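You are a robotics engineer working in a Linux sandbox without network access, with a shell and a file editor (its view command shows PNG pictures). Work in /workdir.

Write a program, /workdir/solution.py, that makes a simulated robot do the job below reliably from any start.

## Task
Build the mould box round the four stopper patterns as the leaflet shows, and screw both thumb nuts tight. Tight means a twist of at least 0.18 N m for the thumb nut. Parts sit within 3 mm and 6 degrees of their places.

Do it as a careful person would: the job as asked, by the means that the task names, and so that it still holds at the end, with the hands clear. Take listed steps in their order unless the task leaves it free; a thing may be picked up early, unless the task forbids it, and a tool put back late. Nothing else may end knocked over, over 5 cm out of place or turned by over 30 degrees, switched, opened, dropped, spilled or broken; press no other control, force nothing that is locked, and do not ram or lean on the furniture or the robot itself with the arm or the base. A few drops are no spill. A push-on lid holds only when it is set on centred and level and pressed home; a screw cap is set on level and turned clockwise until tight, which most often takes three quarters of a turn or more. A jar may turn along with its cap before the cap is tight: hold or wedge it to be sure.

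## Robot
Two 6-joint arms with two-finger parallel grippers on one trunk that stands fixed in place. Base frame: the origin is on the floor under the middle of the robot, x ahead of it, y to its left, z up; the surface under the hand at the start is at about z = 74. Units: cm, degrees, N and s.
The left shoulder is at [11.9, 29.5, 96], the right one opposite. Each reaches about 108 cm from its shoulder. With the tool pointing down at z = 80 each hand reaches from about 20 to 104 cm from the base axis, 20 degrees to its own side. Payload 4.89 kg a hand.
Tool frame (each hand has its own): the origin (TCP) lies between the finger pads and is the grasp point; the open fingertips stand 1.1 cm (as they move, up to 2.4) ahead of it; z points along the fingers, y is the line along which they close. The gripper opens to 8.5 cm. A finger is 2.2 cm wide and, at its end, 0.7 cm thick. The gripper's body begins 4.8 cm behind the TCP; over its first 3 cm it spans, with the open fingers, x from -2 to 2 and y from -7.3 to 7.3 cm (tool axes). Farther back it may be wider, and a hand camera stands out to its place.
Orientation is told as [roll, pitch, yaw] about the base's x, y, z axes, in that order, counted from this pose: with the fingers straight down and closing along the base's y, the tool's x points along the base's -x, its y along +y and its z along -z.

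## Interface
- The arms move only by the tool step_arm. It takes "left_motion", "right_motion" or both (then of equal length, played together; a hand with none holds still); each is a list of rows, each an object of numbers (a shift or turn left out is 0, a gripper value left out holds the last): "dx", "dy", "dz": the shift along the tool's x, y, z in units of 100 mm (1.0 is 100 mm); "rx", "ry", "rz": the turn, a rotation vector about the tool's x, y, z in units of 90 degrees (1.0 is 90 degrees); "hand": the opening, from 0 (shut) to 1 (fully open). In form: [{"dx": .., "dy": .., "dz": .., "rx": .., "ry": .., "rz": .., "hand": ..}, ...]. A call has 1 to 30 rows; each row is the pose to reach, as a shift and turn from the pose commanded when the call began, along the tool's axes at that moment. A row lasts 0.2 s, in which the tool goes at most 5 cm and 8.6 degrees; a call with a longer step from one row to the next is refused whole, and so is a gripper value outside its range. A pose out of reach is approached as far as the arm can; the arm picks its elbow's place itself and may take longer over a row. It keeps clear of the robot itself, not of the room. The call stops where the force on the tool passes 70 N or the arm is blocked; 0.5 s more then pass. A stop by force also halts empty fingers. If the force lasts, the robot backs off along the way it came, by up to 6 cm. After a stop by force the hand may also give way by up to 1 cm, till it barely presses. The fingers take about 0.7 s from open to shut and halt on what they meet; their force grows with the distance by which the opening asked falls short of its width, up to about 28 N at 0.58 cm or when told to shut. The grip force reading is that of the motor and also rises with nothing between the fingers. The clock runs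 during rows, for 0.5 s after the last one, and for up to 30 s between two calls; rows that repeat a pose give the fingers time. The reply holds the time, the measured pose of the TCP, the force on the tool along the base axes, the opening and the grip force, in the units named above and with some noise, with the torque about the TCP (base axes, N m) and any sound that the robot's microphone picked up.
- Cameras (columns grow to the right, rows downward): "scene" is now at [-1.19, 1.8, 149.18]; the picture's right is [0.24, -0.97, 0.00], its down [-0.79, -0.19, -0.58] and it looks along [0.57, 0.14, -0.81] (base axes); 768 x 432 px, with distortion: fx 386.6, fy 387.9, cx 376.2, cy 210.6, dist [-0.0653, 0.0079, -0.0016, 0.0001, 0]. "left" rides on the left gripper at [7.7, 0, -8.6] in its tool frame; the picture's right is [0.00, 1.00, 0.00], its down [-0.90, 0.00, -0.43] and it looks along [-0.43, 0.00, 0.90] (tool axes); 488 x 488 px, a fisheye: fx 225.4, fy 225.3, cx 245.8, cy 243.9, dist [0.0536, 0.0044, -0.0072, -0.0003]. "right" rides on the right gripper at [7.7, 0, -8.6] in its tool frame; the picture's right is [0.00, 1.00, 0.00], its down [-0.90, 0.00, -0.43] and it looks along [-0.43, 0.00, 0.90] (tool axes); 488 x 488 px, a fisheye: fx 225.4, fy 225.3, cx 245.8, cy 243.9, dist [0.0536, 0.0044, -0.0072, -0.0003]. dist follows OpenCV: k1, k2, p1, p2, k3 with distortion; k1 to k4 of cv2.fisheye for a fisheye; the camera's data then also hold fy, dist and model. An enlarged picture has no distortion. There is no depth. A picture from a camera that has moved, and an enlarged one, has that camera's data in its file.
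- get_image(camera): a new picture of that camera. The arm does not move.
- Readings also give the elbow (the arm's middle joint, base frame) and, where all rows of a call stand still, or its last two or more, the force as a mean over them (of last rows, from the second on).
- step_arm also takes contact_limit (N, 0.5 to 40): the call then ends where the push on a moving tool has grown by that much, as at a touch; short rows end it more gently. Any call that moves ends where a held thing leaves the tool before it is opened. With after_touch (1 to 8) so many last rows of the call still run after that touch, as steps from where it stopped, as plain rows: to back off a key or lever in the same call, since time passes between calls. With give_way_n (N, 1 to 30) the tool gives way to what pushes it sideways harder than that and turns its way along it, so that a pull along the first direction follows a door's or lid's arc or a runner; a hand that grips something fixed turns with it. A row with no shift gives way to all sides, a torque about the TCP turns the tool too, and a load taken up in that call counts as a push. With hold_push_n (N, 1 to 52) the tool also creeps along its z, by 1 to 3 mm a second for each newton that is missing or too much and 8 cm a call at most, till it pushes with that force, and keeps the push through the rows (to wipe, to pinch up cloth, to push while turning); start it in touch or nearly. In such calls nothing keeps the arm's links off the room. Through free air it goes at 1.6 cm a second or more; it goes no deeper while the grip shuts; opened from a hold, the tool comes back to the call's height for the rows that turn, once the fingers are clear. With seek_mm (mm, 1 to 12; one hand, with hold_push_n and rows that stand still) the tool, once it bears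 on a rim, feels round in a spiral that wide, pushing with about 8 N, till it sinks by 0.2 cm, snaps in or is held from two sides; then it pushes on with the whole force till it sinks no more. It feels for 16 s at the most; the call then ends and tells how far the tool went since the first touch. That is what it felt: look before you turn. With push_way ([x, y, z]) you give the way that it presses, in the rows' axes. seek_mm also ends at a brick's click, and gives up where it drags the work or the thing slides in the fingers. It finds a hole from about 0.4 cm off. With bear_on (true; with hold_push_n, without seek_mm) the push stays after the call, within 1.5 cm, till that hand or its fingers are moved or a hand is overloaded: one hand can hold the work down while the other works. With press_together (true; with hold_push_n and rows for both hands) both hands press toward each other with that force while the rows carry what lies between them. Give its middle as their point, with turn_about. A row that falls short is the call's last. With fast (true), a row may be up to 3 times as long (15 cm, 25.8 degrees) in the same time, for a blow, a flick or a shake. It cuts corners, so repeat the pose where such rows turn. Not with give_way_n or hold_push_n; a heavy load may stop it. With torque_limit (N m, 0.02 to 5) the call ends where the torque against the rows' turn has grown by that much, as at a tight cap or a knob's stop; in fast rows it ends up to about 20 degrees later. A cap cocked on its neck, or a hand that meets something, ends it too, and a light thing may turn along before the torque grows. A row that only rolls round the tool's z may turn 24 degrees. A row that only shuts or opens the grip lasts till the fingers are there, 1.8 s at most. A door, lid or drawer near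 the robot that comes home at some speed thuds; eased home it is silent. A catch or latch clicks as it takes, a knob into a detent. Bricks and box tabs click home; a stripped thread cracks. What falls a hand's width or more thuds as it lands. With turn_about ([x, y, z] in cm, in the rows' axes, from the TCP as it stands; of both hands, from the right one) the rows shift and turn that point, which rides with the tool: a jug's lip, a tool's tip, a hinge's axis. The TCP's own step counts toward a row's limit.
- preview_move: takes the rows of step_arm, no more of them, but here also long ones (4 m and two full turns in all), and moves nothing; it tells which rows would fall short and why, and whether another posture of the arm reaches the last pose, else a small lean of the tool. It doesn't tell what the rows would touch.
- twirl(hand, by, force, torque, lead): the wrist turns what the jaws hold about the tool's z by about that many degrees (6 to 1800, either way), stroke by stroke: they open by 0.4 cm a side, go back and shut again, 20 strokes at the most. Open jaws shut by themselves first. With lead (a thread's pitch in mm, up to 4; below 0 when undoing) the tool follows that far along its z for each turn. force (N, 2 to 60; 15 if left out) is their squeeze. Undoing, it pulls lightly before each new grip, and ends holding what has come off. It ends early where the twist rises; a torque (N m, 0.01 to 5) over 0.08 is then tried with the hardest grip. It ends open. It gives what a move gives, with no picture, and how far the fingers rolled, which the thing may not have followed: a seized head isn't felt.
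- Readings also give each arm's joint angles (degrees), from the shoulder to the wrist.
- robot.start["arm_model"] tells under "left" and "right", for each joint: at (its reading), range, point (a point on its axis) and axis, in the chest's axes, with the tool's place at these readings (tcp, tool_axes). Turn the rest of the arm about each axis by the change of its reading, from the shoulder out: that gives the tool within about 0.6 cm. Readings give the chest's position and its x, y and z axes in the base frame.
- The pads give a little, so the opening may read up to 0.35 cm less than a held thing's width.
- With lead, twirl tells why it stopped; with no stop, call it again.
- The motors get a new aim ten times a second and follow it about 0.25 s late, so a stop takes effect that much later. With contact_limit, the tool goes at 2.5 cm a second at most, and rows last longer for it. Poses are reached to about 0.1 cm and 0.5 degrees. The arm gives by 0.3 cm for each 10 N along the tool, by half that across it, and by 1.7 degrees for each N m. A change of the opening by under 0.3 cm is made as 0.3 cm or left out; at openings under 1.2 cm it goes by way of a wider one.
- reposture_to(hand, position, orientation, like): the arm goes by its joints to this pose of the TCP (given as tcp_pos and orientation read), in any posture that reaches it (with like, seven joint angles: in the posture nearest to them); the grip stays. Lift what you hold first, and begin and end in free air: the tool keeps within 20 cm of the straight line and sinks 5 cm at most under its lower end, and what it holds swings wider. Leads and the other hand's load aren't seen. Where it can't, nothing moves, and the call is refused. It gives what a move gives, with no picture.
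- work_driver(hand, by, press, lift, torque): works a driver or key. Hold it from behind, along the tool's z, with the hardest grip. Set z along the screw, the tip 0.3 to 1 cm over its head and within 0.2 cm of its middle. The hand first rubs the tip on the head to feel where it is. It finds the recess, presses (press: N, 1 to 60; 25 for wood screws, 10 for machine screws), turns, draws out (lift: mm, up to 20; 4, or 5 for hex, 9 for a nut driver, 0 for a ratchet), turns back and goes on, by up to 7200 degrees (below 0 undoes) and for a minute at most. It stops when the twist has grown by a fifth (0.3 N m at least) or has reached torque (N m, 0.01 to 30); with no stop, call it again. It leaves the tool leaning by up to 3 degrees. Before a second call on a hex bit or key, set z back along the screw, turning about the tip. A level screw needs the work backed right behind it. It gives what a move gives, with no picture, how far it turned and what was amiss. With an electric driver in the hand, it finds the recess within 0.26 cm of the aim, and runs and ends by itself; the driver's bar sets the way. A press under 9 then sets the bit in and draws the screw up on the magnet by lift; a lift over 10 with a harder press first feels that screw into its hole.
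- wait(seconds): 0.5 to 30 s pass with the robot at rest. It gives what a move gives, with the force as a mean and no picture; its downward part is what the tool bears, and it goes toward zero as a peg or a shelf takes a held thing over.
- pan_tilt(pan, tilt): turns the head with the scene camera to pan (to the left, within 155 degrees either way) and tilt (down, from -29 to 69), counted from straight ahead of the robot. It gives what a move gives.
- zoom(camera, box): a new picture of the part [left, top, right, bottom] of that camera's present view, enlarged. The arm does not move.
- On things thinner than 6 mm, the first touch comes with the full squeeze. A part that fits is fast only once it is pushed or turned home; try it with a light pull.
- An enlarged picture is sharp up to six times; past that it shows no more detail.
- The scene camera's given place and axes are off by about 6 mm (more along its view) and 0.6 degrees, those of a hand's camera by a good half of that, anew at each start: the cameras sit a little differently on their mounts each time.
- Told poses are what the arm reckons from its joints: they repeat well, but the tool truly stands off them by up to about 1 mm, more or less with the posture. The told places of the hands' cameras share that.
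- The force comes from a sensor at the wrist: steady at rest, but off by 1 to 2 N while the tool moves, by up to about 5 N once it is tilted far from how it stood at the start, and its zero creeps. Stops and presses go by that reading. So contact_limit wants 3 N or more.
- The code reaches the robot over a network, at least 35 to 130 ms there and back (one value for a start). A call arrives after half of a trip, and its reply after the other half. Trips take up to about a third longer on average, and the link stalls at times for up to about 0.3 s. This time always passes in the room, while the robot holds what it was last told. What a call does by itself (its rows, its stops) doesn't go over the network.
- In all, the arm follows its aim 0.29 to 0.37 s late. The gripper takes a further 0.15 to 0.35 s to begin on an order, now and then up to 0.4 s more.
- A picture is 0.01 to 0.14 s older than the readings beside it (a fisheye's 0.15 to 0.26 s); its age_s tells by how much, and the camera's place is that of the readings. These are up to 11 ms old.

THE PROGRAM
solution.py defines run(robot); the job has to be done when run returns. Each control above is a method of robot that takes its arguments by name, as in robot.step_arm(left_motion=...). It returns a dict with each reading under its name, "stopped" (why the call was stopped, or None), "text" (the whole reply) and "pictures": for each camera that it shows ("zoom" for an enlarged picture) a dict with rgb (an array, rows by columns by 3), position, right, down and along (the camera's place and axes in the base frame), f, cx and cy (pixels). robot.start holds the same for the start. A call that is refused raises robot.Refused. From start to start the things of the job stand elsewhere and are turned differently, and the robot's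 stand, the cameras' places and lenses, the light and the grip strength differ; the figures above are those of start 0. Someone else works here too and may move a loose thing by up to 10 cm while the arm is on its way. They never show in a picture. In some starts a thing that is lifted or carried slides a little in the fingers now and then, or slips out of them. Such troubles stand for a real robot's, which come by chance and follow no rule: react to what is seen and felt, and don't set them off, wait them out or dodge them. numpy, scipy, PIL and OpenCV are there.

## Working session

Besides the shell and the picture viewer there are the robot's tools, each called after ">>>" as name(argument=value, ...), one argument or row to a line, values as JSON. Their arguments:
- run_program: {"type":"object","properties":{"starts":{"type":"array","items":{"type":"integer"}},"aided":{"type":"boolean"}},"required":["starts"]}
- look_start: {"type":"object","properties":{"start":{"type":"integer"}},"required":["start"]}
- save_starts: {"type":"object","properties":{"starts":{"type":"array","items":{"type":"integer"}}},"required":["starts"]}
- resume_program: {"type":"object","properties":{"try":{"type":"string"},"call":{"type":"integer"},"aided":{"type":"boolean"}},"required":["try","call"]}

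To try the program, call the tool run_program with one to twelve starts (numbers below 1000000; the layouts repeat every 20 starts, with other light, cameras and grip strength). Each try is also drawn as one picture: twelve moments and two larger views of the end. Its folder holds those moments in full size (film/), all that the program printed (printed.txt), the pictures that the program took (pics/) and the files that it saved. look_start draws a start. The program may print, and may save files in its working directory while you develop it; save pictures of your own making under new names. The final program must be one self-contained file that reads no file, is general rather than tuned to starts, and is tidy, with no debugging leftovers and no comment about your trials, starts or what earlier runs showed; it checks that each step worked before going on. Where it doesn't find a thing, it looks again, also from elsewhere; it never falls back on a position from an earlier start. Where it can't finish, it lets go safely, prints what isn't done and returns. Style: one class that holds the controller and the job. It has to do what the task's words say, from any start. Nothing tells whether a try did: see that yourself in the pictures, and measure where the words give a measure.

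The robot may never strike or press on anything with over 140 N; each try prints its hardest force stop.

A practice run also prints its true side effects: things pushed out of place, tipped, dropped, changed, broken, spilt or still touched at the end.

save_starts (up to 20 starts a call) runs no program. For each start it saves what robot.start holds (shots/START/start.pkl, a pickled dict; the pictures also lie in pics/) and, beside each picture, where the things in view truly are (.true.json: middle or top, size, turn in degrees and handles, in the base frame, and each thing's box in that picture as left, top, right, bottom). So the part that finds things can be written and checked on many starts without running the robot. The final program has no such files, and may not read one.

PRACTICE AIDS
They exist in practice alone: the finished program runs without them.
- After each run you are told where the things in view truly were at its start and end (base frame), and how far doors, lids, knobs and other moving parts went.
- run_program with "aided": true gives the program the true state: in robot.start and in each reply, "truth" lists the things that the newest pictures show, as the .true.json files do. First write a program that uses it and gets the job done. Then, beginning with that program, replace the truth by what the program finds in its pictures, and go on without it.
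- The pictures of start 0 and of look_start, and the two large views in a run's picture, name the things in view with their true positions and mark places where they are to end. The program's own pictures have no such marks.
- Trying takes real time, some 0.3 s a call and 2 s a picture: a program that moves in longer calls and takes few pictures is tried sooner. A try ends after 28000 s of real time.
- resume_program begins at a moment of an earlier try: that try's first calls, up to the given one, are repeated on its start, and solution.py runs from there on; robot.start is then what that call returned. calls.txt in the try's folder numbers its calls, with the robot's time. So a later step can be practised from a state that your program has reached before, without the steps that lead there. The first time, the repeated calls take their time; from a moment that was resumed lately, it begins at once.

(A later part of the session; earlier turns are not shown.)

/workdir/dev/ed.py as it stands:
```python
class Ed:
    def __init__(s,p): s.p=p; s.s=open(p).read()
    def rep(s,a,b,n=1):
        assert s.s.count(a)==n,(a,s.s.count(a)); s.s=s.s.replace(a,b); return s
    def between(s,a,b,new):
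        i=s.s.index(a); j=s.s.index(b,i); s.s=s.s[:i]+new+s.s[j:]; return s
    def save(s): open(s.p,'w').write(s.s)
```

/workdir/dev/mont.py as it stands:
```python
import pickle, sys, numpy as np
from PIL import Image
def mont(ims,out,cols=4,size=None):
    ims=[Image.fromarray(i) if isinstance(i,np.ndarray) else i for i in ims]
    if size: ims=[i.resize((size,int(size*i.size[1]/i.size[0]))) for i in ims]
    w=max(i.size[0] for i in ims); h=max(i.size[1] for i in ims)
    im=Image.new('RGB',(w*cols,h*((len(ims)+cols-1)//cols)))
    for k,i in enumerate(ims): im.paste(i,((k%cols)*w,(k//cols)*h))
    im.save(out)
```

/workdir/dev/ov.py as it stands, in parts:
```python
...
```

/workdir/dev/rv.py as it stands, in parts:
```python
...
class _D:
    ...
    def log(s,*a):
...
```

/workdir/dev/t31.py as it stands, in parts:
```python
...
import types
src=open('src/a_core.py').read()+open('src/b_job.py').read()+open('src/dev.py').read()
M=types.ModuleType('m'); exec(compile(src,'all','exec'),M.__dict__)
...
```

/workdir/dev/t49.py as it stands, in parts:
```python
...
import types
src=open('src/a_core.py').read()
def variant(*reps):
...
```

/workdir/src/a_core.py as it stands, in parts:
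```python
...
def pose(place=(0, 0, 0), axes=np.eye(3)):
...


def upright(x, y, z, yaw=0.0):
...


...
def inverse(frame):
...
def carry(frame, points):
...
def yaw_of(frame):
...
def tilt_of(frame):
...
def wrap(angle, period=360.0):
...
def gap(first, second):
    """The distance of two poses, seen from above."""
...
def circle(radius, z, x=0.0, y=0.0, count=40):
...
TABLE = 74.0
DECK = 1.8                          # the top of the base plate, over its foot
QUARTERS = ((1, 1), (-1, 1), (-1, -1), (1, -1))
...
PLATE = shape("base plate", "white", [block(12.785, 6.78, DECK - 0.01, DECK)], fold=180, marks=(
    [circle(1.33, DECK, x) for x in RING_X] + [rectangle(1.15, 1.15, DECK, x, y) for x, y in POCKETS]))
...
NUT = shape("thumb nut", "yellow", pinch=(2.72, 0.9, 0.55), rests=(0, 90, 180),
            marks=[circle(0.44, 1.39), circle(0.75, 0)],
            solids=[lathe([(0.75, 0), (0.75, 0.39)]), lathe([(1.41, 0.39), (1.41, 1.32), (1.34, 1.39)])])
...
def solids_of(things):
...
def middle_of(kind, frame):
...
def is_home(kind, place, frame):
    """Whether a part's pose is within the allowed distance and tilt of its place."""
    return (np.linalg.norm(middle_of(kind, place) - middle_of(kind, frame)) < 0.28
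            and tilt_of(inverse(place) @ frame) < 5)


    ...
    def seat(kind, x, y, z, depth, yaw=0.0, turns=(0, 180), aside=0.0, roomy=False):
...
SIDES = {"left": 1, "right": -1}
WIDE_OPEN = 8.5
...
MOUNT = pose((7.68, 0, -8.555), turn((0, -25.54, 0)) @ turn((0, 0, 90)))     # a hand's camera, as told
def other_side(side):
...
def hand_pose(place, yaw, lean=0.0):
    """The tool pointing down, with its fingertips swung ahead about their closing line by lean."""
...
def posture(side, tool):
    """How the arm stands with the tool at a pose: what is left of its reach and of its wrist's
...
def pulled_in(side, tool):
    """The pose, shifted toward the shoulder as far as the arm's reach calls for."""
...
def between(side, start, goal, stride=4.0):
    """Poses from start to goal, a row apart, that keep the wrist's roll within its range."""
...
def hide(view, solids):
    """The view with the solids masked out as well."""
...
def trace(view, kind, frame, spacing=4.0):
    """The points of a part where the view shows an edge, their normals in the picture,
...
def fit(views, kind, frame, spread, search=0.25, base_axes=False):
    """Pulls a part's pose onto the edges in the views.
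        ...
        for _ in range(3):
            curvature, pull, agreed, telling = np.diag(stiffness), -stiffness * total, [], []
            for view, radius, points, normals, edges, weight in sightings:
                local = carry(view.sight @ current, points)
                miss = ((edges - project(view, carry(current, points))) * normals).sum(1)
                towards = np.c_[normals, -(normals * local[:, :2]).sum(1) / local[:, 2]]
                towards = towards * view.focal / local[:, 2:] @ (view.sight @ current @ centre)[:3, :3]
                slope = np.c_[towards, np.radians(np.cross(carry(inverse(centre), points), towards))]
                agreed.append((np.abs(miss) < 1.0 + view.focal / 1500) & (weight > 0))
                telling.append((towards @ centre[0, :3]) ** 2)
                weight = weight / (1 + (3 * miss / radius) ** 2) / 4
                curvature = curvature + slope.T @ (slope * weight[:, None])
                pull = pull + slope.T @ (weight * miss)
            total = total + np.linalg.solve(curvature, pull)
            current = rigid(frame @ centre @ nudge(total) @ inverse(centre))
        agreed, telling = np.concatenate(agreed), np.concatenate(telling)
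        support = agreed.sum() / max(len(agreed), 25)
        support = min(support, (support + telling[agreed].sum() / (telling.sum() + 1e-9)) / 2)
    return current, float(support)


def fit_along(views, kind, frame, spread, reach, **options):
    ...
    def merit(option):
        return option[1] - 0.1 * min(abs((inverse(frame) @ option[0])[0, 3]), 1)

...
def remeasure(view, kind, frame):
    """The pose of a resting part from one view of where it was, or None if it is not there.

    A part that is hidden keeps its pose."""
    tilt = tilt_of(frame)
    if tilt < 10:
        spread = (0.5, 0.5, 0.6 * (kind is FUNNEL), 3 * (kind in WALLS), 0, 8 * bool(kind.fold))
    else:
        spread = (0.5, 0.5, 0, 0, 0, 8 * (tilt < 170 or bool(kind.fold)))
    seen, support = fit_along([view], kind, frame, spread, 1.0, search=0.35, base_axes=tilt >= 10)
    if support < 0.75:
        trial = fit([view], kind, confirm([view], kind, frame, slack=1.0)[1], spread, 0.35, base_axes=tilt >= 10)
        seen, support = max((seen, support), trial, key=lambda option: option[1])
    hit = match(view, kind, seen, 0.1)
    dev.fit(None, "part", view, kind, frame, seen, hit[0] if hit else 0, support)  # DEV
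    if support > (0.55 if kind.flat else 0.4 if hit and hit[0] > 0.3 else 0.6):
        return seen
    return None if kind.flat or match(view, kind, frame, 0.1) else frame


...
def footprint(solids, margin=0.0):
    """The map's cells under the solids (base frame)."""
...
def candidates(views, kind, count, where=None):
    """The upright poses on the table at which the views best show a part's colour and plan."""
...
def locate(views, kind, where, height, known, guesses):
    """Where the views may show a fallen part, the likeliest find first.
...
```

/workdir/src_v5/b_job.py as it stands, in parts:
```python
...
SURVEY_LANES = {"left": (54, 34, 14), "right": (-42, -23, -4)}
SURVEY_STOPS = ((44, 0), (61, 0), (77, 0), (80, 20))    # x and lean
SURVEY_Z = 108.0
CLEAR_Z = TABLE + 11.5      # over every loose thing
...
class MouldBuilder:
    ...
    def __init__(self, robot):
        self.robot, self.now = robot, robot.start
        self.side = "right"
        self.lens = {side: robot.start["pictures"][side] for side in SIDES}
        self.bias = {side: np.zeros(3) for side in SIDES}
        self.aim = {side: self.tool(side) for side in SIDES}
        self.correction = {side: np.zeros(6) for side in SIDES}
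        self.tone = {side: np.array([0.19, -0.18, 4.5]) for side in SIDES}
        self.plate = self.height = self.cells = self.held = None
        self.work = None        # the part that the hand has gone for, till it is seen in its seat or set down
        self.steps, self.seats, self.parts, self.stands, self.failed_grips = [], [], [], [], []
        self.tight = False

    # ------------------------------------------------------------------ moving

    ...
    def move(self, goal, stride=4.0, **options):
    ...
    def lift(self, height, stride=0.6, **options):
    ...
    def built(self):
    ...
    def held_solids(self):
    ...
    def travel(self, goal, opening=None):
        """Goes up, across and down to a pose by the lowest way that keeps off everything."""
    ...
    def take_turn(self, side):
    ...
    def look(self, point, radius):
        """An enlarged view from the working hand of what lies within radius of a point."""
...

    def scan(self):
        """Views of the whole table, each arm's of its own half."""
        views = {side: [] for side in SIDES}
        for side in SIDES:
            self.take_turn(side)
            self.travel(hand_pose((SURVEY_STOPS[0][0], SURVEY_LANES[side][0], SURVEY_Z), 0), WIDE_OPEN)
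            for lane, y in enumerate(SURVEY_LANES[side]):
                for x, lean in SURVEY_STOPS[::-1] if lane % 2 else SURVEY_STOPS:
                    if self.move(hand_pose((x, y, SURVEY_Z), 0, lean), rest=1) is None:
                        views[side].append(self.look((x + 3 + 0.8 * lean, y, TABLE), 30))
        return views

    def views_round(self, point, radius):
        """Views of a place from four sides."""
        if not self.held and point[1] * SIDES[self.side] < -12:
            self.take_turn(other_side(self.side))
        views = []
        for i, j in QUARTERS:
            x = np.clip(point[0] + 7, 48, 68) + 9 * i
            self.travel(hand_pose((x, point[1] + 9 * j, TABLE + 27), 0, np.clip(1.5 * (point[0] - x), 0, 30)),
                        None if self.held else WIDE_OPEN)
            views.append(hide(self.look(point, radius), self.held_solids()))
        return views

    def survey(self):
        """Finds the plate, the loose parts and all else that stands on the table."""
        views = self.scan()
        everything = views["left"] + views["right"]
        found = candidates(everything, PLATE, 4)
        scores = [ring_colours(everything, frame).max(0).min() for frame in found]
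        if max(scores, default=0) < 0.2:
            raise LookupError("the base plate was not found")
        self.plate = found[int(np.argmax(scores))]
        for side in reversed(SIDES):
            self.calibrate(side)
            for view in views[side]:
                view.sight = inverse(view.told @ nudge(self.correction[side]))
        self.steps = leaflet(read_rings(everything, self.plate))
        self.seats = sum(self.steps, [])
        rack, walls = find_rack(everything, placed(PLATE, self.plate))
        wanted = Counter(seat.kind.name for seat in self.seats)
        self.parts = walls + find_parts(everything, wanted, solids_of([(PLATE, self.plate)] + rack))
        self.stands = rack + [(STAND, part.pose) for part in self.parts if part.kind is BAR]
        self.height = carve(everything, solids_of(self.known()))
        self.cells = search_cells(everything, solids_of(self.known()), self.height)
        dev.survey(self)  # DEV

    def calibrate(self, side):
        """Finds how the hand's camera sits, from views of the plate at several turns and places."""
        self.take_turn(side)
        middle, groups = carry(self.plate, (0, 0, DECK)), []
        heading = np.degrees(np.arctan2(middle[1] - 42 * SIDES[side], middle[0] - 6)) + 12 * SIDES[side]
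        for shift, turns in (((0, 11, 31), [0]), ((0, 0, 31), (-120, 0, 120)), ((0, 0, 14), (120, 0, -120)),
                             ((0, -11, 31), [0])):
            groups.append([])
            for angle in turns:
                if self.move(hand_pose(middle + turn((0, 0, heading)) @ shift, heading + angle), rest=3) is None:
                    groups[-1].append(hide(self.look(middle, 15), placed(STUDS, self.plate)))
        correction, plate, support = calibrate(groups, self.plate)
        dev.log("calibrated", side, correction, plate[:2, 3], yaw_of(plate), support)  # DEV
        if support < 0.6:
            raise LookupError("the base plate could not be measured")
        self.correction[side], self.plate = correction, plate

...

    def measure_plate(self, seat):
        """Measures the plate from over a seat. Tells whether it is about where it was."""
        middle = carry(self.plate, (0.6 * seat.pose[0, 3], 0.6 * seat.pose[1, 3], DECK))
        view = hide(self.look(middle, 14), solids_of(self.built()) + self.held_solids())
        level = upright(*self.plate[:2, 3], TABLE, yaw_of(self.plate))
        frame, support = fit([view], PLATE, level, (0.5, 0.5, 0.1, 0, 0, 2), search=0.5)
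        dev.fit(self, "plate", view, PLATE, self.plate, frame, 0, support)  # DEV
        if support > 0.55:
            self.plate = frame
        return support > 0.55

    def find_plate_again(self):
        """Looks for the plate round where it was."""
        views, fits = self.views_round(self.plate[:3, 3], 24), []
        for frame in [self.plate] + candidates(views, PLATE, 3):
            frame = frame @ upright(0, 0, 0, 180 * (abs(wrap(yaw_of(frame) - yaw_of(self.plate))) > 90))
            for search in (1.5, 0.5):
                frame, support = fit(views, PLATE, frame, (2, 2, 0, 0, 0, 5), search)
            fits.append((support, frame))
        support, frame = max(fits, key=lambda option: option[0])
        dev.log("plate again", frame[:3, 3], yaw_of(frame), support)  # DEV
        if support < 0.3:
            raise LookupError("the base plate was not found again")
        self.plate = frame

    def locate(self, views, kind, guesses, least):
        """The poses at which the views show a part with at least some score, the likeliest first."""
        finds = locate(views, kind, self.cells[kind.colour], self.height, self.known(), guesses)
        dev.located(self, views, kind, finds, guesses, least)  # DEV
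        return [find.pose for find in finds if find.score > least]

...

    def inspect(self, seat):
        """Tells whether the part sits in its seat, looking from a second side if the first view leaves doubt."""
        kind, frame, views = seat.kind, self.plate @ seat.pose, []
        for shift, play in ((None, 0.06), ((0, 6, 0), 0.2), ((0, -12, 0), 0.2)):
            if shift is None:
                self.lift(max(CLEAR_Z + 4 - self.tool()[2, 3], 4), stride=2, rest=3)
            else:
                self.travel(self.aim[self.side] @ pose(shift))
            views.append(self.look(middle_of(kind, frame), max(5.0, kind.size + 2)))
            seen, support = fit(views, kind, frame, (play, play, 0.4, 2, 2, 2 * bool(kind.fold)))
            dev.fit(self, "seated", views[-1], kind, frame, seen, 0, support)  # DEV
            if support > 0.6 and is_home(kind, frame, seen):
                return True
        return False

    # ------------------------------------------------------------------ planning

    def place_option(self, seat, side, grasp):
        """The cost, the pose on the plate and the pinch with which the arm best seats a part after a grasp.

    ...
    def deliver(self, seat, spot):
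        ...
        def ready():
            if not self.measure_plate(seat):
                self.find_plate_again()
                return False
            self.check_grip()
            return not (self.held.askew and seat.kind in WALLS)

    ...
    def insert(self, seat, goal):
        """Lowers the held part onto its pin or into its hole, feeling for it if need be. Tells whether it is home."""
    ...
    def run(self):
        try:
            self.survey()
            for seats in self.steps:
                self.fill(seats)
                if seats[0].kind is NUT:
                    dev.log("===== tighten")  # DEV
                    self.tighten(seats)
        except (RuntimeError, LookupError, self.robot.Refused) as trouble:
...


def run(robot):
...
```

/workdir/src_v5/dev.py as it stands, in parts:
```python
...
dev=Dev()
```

```bash
cd /workdir && cat > /tmp/e3.py <<'E'
import sys; sys.path.insert(0,'dev')
from ed import Ed
a=Ed('src/a_core.py')
a.rep("agreed.append((np.abs(miss) < 1.0 + view.focal / 1500) & (weight > 0))","agreed.append((np.abs(miss) < 1.0 + view.focal / 1500) * (weight if kind.flat else weight > 0))")
a.rep("support = agreed.sum() / max(len(agreed), 25)\n","support = np.count_nonzero(agreed) / max(len(agreed), 25)\n")
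a.rep("telling[agreed].sum() / (telling.sum() + 1e-9)","telling @ agreed / (telling.sum() + 1e-9)")
a.rep("option[1] - 0.1 * min(abs(","option[1] - 0.06 * min(abs(")
a.rep('''    """Whether a part's pose is within the allowed distance and tilt of its place."""
    return (np.linalg.norm(middle_of(kind, place) - middle_of(kind, frame)) < 0.28
            and tilt_of(inverse(place) @ frame) < 5)
''','''    """Whether a part's pose is within the allowed distance and tilt of its place. A nut need not be run down yet."""
    off = (middle_of(kind, place) - middle_of(kind, frame)) * (1, 1, 0.55 if kind is NUT else 1)
    return np.linalg.norm(off) < 0.28 and tilt_of(inverse(place) @ frame) < 5
''')
a.save()
b=Ed('src/b_job.py')
b.between("    def scan(self):","    def survey(self):",'''    def scan(self):
        """Views of the whole table, each arm's of its own half. Every other scan is taken from a little aside."""
        views, self.aside = {side: [] for side in SIDES}, 0 if self.aside else 4
        for side in SIDES:
            self.take_turn(side)
            self.travel(hand_pose((SURVEY_STOPS[0][0], SURVEY_LANES[side][0], SURVEY_Z), 0), WIDE_OPEN)
            for lane, y in enumerate(np.add(SURVEY_LANES[side], self.aside * SIDES[side])):
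                for x, lean in SURVEY_STOPS[::-1] if lane % 2 else SURVEY_STOPS:
                    if self.move(hand_pose((x - self.aside, y, SURVEY_Z), 0, lean), rest=1) is None:
                        views[side].append(self.look((x + 3 + 0.8 * lean, y, TABLE), 30))
        return views

    def views_round(self, point, radius):
        """Views of a place from four sides. For the two farther ones the hand turns its camera outward."""
        if not self.held and point[1] * SIDES[self.side] < -12:
            self.take_turn(other_side(self.side))
        views, near, far = [], np.clip(point[0] - 2, 39, 70), np.clip(point[0] + 6, 48, 79)
        for i, j in QUARTERS:
            tool = (hand_pose((far, point[1] + 2 * j, TABLE + 27), -110 * j) if i > 0 else
                    hand_pose((near, point[1] + 9 * j, TABLE + 27), 0, np.clip(1.5 * (point[0] - near), 0, 30)))
            self.travel(tool, None if self.held else WIDE_OPEN)
            views.append(hide(self.look(point, radius), self.held_solids()))
        return views

''')
b.rep('''        self.tight = False

''','''        self.tight, self.aside = False, 4

''')
b.between("    def measure_plate(self, seat):","    def locate(self, views",'''    def measure_plate(self, seat):
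        """Measures the plate from over a seat. Tells whether it is about where it was, and else looks for it."""
        middle = carry(self.plate, (0.6 * seat.pose[0, 3], 0.6 * seat.pose[1, 3], DECK))
        view = hide(self.look(middle, 14), solids_of(self.built()) + self.held_solids())
        level = upright(*self.plate[:2, 3], TABLE, yaw_of(self.plate))
        frame, support = fit([view], PLATE, level, (0.5, 0.5, 0.1, 0, 0, 2), search=0.5)
        dev.fit(self, "plate", view, PLATE, self.plate, frame, 0, support)  # DEV
        self.plate = frame if support > 0.55 else self.find_plate_again()
        return support > 0.55

    def find_plate_again(self):
        """The plate's pose, from views round where it was."""
        views, fits = self.views_round(self.plate[:3, 3], 24), []
        for frame in [self.plate] + candidates(views, PLATE, 3):
            frame = frame @ upright(0, 0, 0, 180 * (abs(wrap(yaw_of(frame) - yaw_of(self.plate))) > 90))
            for search in (1.5, 0.5):
                frame, support = fit(views, PLATE, frame, (2, 2, 0, 0, 0, 5), search)
            fits.append((support, frame))
        support, frame = max(fits, key=lambda option: option[0])
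        dev.log("plate again", frame[:3, 3], yaw_of(frame), support)  # DEV
        if support < 0.3:
            raise LookupError("the base plate was not found again")
        return frame

''')
b.between("    def inspect(self, seat):","    # ------------------------------------------------------------------ planning",'''    def inspect(self, seat):
        """Tells whether the part sits in its seat. In doubt it looks from two more sides, and at the plate too."""
        self.lift(max(CLEAR_Z + 4 - self.tool()[2, 3], 4), stride=2, rest=3)
        kind, over, views = seat.kind, self.aim[self.side], []
        for aside, play in ((0, 0.06), (6, 0.2), (-6, 0.2)):
            if aside:
                self.travel(over @ pose((0, aside, 0)))
                self.measure_plate(seat)
            frame = self.plate @ seat.pose
            views.append(self.look(middle_of(kind, frame), max(5.0, kind.size + 2)))
            seen, support = fit(views, kind, frame, (play, play, 0.4, 2, 2, 2 * bool(kind.fold)))
            dev.fit(self, "seated", views[-1], kind, frame, seen, 0, support)  # DEV
            if support > 0.6 and is_home(kind, frame, seen):
                return True
        return False

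''')
b.rep('''            if not self.measure_plate(seat):
                self.find_plate_again()
                return False
''','''            if not self.measure_plate(seat):
                return False
''')
b.rep('''                return
            self.find_plate_again()
        raise''','''                return
        raise''')
b.rep('''        try:
            self.survey()
            for seats''','''        try:
            try:
                self.survey()
            except LookupError:
                self.survey()
            for seats''')
b.rep('''        if support < 0.6:
            raise LookupError("the base plate could not be measured")''','''        if support < 0.75:
            raise LookupError("the base plate could not be measured")''')
b.save()
E
python /tmp/e3.py && grep -n "plate again" runs/01[2346]*/log.txt | cut -c1-120 | head; cat > dev/t51.py <<'E'
from rv import *
bad=0
for side in SIDES:
  for x in range(28,112,6):
    for y in range(-60,76,6):
        if y*SIDES[side]<-12: continue
        near,far=np.clip(x-2,39,70),np.clip(x+6,48,79)
        for i,j in QUARTERS:
            T=hand_pose((far,y+2*j,101),-110*j) if i>0 else hand_pose((near,y+9*j,101),0,np.clip(1.5*(x-near),0,30))
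            P=pulled_in(side,T); a=posture(side,P)
            u=carry(inverse(P@MOUNT),(x,y,75)); ang=np.degrees(np.arctan2(np.hypot(*u[:2]),u[2]))
            if a.roll<10 or gap(T,P)>4 or ang>48: bad+=1; print(side[0],x,y,i,j,'roll%.0f pull%.0f ang%.0f'%(a.roll,gap(T,P),ang),end='|') if bad%4==0 else 0
print(bad)
E
python dev/t51.py | cut -c1-1500
```

```text
runs/013_start13/log.txt:1411:plate again [113.64,-3.2,74.] 2.66 0.58
runs/013_start13/log.txt:1418:plate again [113.06,-2.96,74.] 1.59 0.42
runs/013_start13/log.txt:1425:plate again [113.04,-2.9,74.] 2.66 0.37
runs/013_start13/log.txt:1432:plate again [113.03,-2.97,74.] 1.66 0.39
runs/013_start6/log.txt:1174:plate again [54.91,17.67,74.03] 24.70 0.75
runs/013_start6/log.txt:1944:plate again [94.58,40.96,74.] 40.20 0.44
runs/013_start6/log.txt:2091:plate again [91.12,28.12,74.] 91.94 0.27
runs/013_start6/log.txt:2210:plate again [91.3,27.89,74.] 92.00 0.28
runs/013_start7/log.txt:578:plate again [52.13,5.44,74.01] 88.73 0.73
runs/013_start7/log.txt:585:plate again [52.11,5.45,74.01] 88.73 0.73
l 94 -12 1 -1 roll36 pull6 ang37|r 82 12 1 1 roll36 pull6 ang22|r 106 12 1 1 roll36 pull6 ang50|12
```

```bash
cd /workdir && for a in 13:1411 6:1174 6:1944 7:578; do s=${a%:*}; n=${a#*:}; echo "== $s"; sed -n "$((n-60)),${n}p" runs/013_start$s/log.txt | grep -E "fit plate|plate again|TROUBLE|=====|DROP" | tail -4 | cut -c1-140; done; grep -h "fit plate" runs/01[46]*/log.txt | awk '{print $NF}' | sort -n | head -12 | tr '\n' ' '
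```

```text
== 13
TROUBLE GIVEUP LookupError('no clamp bar was found')
===== thumb nut [-11.2,0.]
  fit plate #495 base plate [70.15,4.66,73.98] yaw 92.04 d [-0.14,-0.13,-0.02] [-0.,0.,1.08] q 0.00 sup 0.43
plate again [113.64,-3.2,74.] 2.66 0.58
== 6
TROUBLE GIVEUP RuntimeError('the long wall did not go home')
===== clamp bar [0.,0.]
  fit plate #355 base plate [55.01,17.75,74.03] yaw 24.70 d [0.11,0.03,-0.01] [-0.,0.,0.02] q 0.00 sup 0.52
plate again [54.91,17.67,74.03] 24.70 0.75
== 6
===== clamp bar [0.,0.]
  fit plate #606 base plate [54.86,17.68,73.79] yaw 24.52 d [-0.03,0.05,-0.23] [-0.,-0.,-0.14] q 0.00 sup 0.50
plate again [94.58,40.96,74.] 40.20 0.44
== 7
===== long wall [0.,-4.2]
  fit plate #177 base plate [52.13,5.43,74.03] yaw 88.66 d [-0.02,0.,0.03] [-0.,-0.,-0.05] q 0.00 sup 0.51
plate again [52.13,5.44,74.01] 88.73 0.73
0.00 0.00 0.00 0.00 0.19 0.69 0.85 0.85 0.86 0.86 0.86 0.87 
```

```bash
cd /workdir && grep -E "fit plate.*sup 0\.[0-6]" runs/01[46]*/log.txt | cut -c1-150; grep -h "plate again" runs/01[46]*/log.txt | cut -c1-100
```

```text
runs/014_start2/log.txt:  fit plate #254 base plate [58.83,4.83,74.02] yaw 170.56 d [-0.19,0.03,0.01] [0.,-0.,-0.02] q 0.00 sup 0.69
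runs/014_start9/log.txt:  fit plate #289 base plate [56.06,17.5,74.] yaw 3.50 d [0.,0.,0.02] [-0.,0.,-0.] q 0.00 sup 0.00
runs/014_start9/log.txt:  fit plate #294 base plate [56.07,17.52,74.] yaw 3.49 d [-0.,-0.,0.02] [0.,-0.,0.] q 0.00 sup 0.00
runs/014_start9/log.txt:  fit plate #299 base plate [56.06,17.52,74.] yaw 3.50 d [-0.,-0.,0.02] [0.,-0.,-0.] q 0.00 sup 0.00
runs/014_start9/log.txt:  fit plate #304 base plate [56.06,17.52,74.] yaw 3.48 d [-0.,-0.,0.02] [0.,-0.,-0.] q 0.00 sup 0.00
runs/016_start50/log.txt:  fit plate #366 base plate [70.37,1.34,74.] yaw 92.62 d [-0.07,0.51,0.04] [-0.,0.,0.05] q 0.00 sup 0.19
plate again [56.07,17.52,73.98] 3.49 0.66
plate again [56.06,17.52,73.98] 3.50 0.65
plate again [56.06,17.52,73.98] 3.48 0.66
plate again [56.07,17.53,73.98] 3.48 0.66
plate again [71.64,1.4,73.97] 92.59 0.58
```

```bash
cd /workdir && n=$(grep -n "fit plate #289" runs/014_start9/log.txt | cut -d: -f1); sed -n "$((n-45)),$((n+75))p" runs/014_start9/log.txt | grep -E "fit|plate again|TROUBLE|=====|DROP|^plan|SLIDE|left " | cut -c1-150; S=400 C=3 python dev/ov.py 014_start9 289-289 014_start9:294-294 016_start50:366-366
```

```text
===== funnel [0.,0.]
plan funnel left [58.,-2.28,75.41] pitch 62.32 slant -15 edge False steps 0 room 5.88 cost 2.20 direct True
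  fit part #286 funnel [58.21,-0.32,74.42] yaw -4.69 d [0.08,0.04,-0.08] [0.,-0.15,-0.08] q 0.80 sup 0.76
  fit part #287 funnel [58.17,-0.31,74.42] yaw -4.64 d [-0.04,0.01,-0.01] [-0.,0.04,0.02] q 0.80 sup 0.71
  fit held #288 funnel [58.16,-0.03,74.96] yaw -94.63 d [-0.61,-0.08,0.01] [-0.47,0.42,0.] q 0.00 sup 0.67
  fit held #288 funnel [58.16,0.05,75.14] yaw -94.63 d [-0.19,0.,0.01] [-0.,0.05,-0.] q 0.00 sup 0.71
  fit plate #289 base plate [56.06,17.5,74.] yaw 3.50 d [0.,0.,0.02] [-0.,0.,-0.] q 0.00 sup 0.00
plate again [56.07,17.52,73.98] 3.49 0.66
  fit plate #294 base plate [56.07,17.52,74.] yaw 3.49 d [-0.,-0.,0.02] [0.,-0.,0.] q 0.00 sup 0.00
plate again [56.06,17.52,73.98] 3.50 0.65
  fit plate #299 base plate [56.06,17.52,74.] yaw 3.50 d [-0.,-0.,0.02] [0.,-0.,-0.] q 0.00 sup 0.00
plate again [56.06,17.52,73.98] 3.48 0.66
  fit plate #304 base plate [56.06,17.52,74.] yaw 3.48 d [-0.,-0.,0.02] [0.,-0.,-0.] q 0.00 sup 0.00
plate again [56.07,17.53,73.98] 3.48 0.66
TROUBLE RuntimeError('the funnel did not go home')
  fit held #309 funnel [74.22,2.98,85.57] yaw 60.07 d [0.31,-0.2,0.04] [-2.36,0.16,-0.] q 0.00 sup 0.41
  fit held #309 funnel [73.81,2.26,86.36] yaw 60.09 d [-0.52,-0.2,0.84] [0.59,-2.1,0.03] q 0.00 sup 0.50
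===== funnel [0.,0.]
plan funnel left [74.03,3.05,76.12] pitch -0.00 slant 0 edge False steps 0 room 5.30 cost 0.03 direct True
  fit part #310 funnel [74.5,4.01,74.04] yaw 60.00 d [1.06,0.07,0.04] [-0.,-0.,0.] q 0.96 sup 1.00
plan funnel left [74.5,4.01,76.16] pitch -0.00 slant 0 edge False steps 0 room 5.29 cost 0.03 direct True
  fit part #311 funnel [74.51,4.02,74.07] yaw 60.00 d [0.02,0.,0.02] [-0.,-0.,0.] q 0.97 sup 1.00
  fit part #312 funnel [74.51,4.,74.01] yaw 60.00 d [-0.02,-0.01,-0.05] [-0.,-0.,0.] q 0.94 sup 1.00
  fit held #313 funnel [74.5,3.95,74.02] yaw -14.98 d [0.01,-0.04,0.] [-0.22,-0.1,-0.01] q 0.00 sup 1.00
  fit held #313 funnel [74.5,3.94,74.03] yaw -14.96 d [-0.,-0.01,0.01] [-0.14,-0.03,0.02] q 0.00 sup 1.00
  fit plate #314 base plate [56.07,17.5,74.] yaw 3.49 d [0.01,-0.03,0.02] [0.,-0.,0.01] q 0.00 sup 0.98
  fit held #315 funnel [56.07,17.49,86.03] yaw -26.35 d [0.,-0.,-0.] [-0.05,0.01,0.03] q 0.00 sup 1.00
  fit plate #316 base plate [56.06,17.51,74.02] yaw 3.50 d [-0.01,0.02,0.02] [0.,-0.,0.01] q 0.00 sup 1.00
  fit held #317 funnel [56.09,17.51,83.7] yaw -26.35 d [-0.,-0.,0.] [-0.06,0.01,0.02] q 0.00 sup 1.00
   . 885 l t2035 n14 {'contact_limit': 6} [56.01,17.53,86.4] [0.,-0.2,-26.5] e [-0.01,-0.02,0.5] F [0.,-0.1,0.5] M [0.,-0.02,-0.01] w 4.39 31.60 STOP 
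touch: left -0.10 of 1.30
pressed: left -0.11 off [-0.02,-0.04,0.11]
  fit seated #318 funnel [56.06,17.46,81.42] yaw 3.50 d [-0.,-0.05,-0.1] [-0.04,0.04,0.] q 0.00 sup 1.00
```

View /workdir/view/a.png

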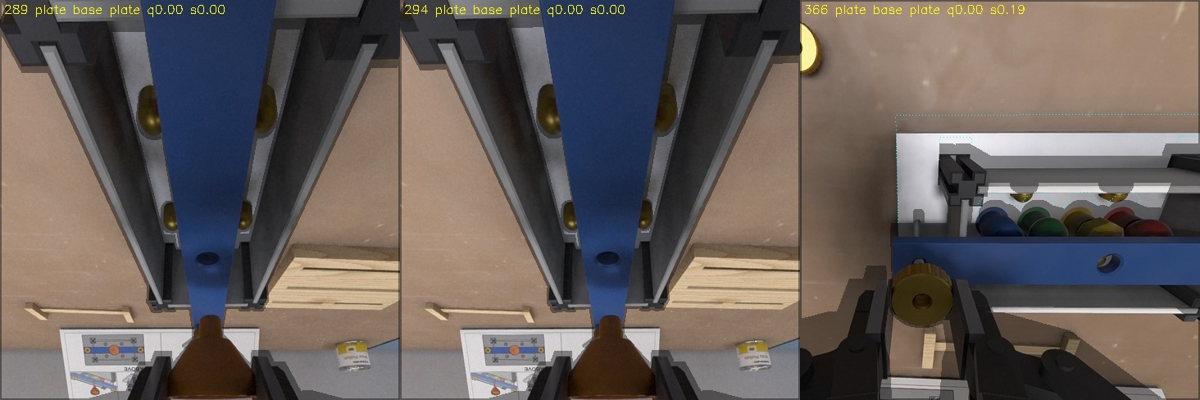

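```bash
cd /workdir && cat > /tmp/e4.py <<'E'
import sys; sys.path.insert(0,'dev')
from ed import Ed
b=Ed('src/b_job.py')
b.between("    def measure_plate(self, seat):","    def locate(self, views",'''    def measure_plate(self, seat):
        """Measures the plate from over a seat. Tells whether it is about where it was, and else looks for it.

        Where the box hides the plate, it keeps its pose."""
        middle = carry(self.plate, (0.6 * seat.pose[0, 3], 0.6 * seat.pose[1, 3], DECK))
        view = hide(self.look(middle, 14), solids_of(self.built()) + self.held_solids())
        level = upright(*self.plate[:2, 3], TABLE, yaw_of(self.plate))
        if len(trace(view, PLATE, level)[0]) < 25:
            return True
        frame, support = fit([view], PLATE, level, (0.5, 0.5, 0.1, 0, 0, 2), search=0.5)
        dev.fit(self, "plate", view, PLATE, self.plate, frame, 0, support)  # DEV
        self.plate = frame if support > 0.48 else self.find_plate_again()
        return support > 0.48

    def find_plate_again(self):
        """The plate's pose, from views round where it was."""
        views, fits = self.views_round(self.plate[:3, 3], 24), []
        for frame in [self.plate] + candidates(views, PLATE, 3, footprint([circle(13, 0, *self.plate[:2, 3])])):
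            frame = frame @ upright(0, 0, 0, 180 * (abs(wrap(yaw_of(frame) - yaw_of(self.plate))) > 90))
            for search in (1.5, 0.8, 0.4):
                built = [carry(frame @ inverse(self.plate), solid) for solid in solids_of(self.built())]
                frame, support = fit([hide(view, built) for view in views], PLATE, frame, (2, 2, 0, 0, 0, 5), search)
            fits.append((support, frame))
        support, frame = max(fits, key=lambda option: option[0])
        dev.log("plate again", frame[:3, 3], yaw_of(frame), [fit[0] for fit in fits])  # DEV
        if support < 0.4:
            raise LookupError("the base plate was not found again")
        return frame

''')
b.save()
E
python /tmp/e4.py && cat > dev/x_plate.py <<'E'

def experiment(b):
    """wrong belief about the plate at several stages, as if it had been moved"""
    import random
    rng=random.Random(3); st=SimpleNamespace(last=-1)
    def hook(b):
        n=sum(x.filled for x in b.seats)
        if n!=st.last and n in (1,6,10,13,16,17,19):
            a=rng.uniform(0,6.3); r=rng.uniform(1,9); true=b.plate
            b.plate=pose((r*np.cos(a),r*np.sin(a),0))@b.plate@upright(0,0,0,rng.uniform(-8,8))
            dev.log('FAKE plate',true[:2,3],yaw_of(true),'->',b.plate[:2,3],yaw_of(b.plate))
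        st.last=n
    dev.hook=hook
    b.run()
E
./build.sh dev/x_plate.py && python -c "import solution"
```

```text
(no output)
```

>>> run_program(
  starts=[50,43],
)

```text
start 50: the program ran to its end; ended at 1638 s after 898 calls; force stops 0; side effects: none; picture: runs/017_start50/film.png
truly, at the start (base frame, cm): mould box base middle [71.1, 1.2, 78.8], turned -87.0 degrees; ball stopper pattern middle [53.8, -31.2, 76.2], turned -79.0 degrees; faceted stopper pattern middle [52.9, -38.4, 76.2], turned 161.0 degrees; pointed stopper pattern middle [67.6, -25.8, 76.5], turned -119.0 degrees; drum stopper pattern middle [81.2, -24.7, 76.0], turned 73.0 degrees; locating dome middle [80.3, -14.4, 74.9], turned 17.0 degrees; locating dome middle [81.0, -9.6, 74.9], turned 14.0 degrees; locating dome middle [76.7, -19.3, 74.9], turned -136.0 degrees; corner post middle [103.5, 25.8, 77.5], turned -24.0 degrees; corner post middle [91.1, 30.6, 77.5], turned -82.0 degrees; corner post middle [61.3, 35.2, 77.5], turned -121.0 degrees; corner post middle [58.2, -5.3, 77.5], turned 156.0 degrees; long wall middle [71.2, 29.3, 77.5], turned -110.0 degrees; long wall middle [75.4, 27.8, 77.5], turned -110.0 degrees; short wall middle [81.1, 30.9, 77.5], turned -110.0 degrees; short wall middle [77.9, 21.8, 77.5], turned -110.0 degrees
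truly, at the end (base frame, cm): mould box base middle [71.1, 1.2, 78.8], turned -87.0 degrees; ball stopper pattern middle [70.9, 6.2, 78.0], turned 20.0 degrees; faceted stopper pattern middle [71.0, 2.9, 78.0], turned 47.0 degrees; pointed stopper pattern middle [71.2, -0.6, 78.3], turned -18.0 degrees; drum stopper pattern middle [71.4, -4.0, 77.8], turned -160.0 degrees; locating dome middle [68.5, -2.3, 76.7], turned -70.0 degrees; locating dome middle [74.0, -2.1, 76.7], turned 2.0 degrees; locating dome middle [68.2, 4.4, 76.7], turned -133.0 degrees; corner post middle [75.0, 9.8, 78.3], turned 3.0 degrees; corner post middle [75.8, -7.1, 78.3], turned -88.0 degrees; corner post middle [66.6, 9.4, 78.3], turned -87.0 degrees; corner post middle [67.4, -7.5, 78.3], turned 92.0 degrees; long wall middle [75.4, 1.4, 78.8], turned 93.0 degrees; long wall middle [67.0, 1.0, 78.8], turned 93.0 degrees; short wall middle [71.6, -7.3, 78.8], turned -177.0 degrees; short wall middle [70.9, 9.6, 78.8], turned -177.0 degrees
Stopped: the clamp bar did not go home
Not done: 1 x clamp bar, 2 x thumb nut, 1 x funnel, tightening the thumb nuts

start 43: the program ran to its end; ended at 2167 s after 1110 calls; force stops 0; side effects: none; picture: runs/017_start43/film.png
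truly, at the start (base frame, cm): mould box base middle [59.6, 10.8, 78.8], turned -90.0 degrees; ball stopper pattern middle [57.9, -31.1, 76.2], turned -151.0 degrees; faceted stopper pattern middle [52.3, -8.0, 76.2], turned -11.0 degrees; pointed stopper pattern middle [37.2, 3.6, 76.5], turned 1.0 degrees; drum stopper pattern middle [45.8, -13.2, 76.0], turned 24.0 degrees; locating dome middle [46.6, 9.6, 74.9], turned -125.0 degrees; locating dome middle [40.5, -13.0, 74.9], turned 2.0 degrees; locating dome middle [40.3, 10.7, 74.9], turned -16.0 degrees; locating dome middle [57.4, -6.2, 74.9], turned -109.0 degrees; corner post middle [43.4, 31.8, 77.5], turned -89.0 degrees; corner post middle [72.9, 24.6, 77.5], turned -25.0 degrees; corner post middle [39.2, 19.6, 77.5], turned -39.0 degrees; corner post middle [84.8, 46.9, 77.5], turned -104.0 degrees; long wall middle [55.1, 41.3, 77.5], turned -86.0 degrees; long wall middle [59.5, 41.6, 77.5], turned -86.0 degrees; short wall middle [63.6, 46.7, 77.5], turned -86.0 degrees
truly, at the end (base frame, cm): mould box base middle [59.6, 10.8, 78.8], turned -90.0 degrees; ball stopper pattern middle [59.6, 15.9, 78.0], turned -76.0 degrees; faceted stopper pattern middle [59.6, 12.6, 78.0], turned -44.0 degrees; pointed stopper pattern middle [59.6, 9.1, 78.3], turned -58.0 degrees; drum stopper pattern middle [59.6, 5.7, 77.8], turned 98.0 degrees; locating dome middle [56.9, 7.4, 76.7], turned -95.0 degrees; locating dome middle [62.3, 14.2, 76.7], turned 48.0 degrees; locating dome middle [56.9, 14.1, 76.7], turned 15.0 degrees; locating dome middle [62.3, 7.4, 76.7], turned -49.0 degrees; corner post middle [63.8, 19.3, 78.3], turned -90.0 degrees; corner post middle [55.5, 2.3, 78.3], turned 0.0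 degrees; corner post middle [55.4, 19.3, 78.3], turned 1.0 degrees; corner post middle [63.9, 2.3, 78.3], turned -90.0 degrees; long wall middle [63.9, 10.9, 78.8], turned 90.0 degrees; long wall middle [55.4, 10.8, 78.8], turned 90.0 degrees; short wall middle [59.7, 2.3, 78.8], turned -180.0 degrees
Stopped: the clamp bar did not go home
Not done: 1 x clamp bar, 2 x thumb nut, 1 x funnel, tightening the thumb nuts
```

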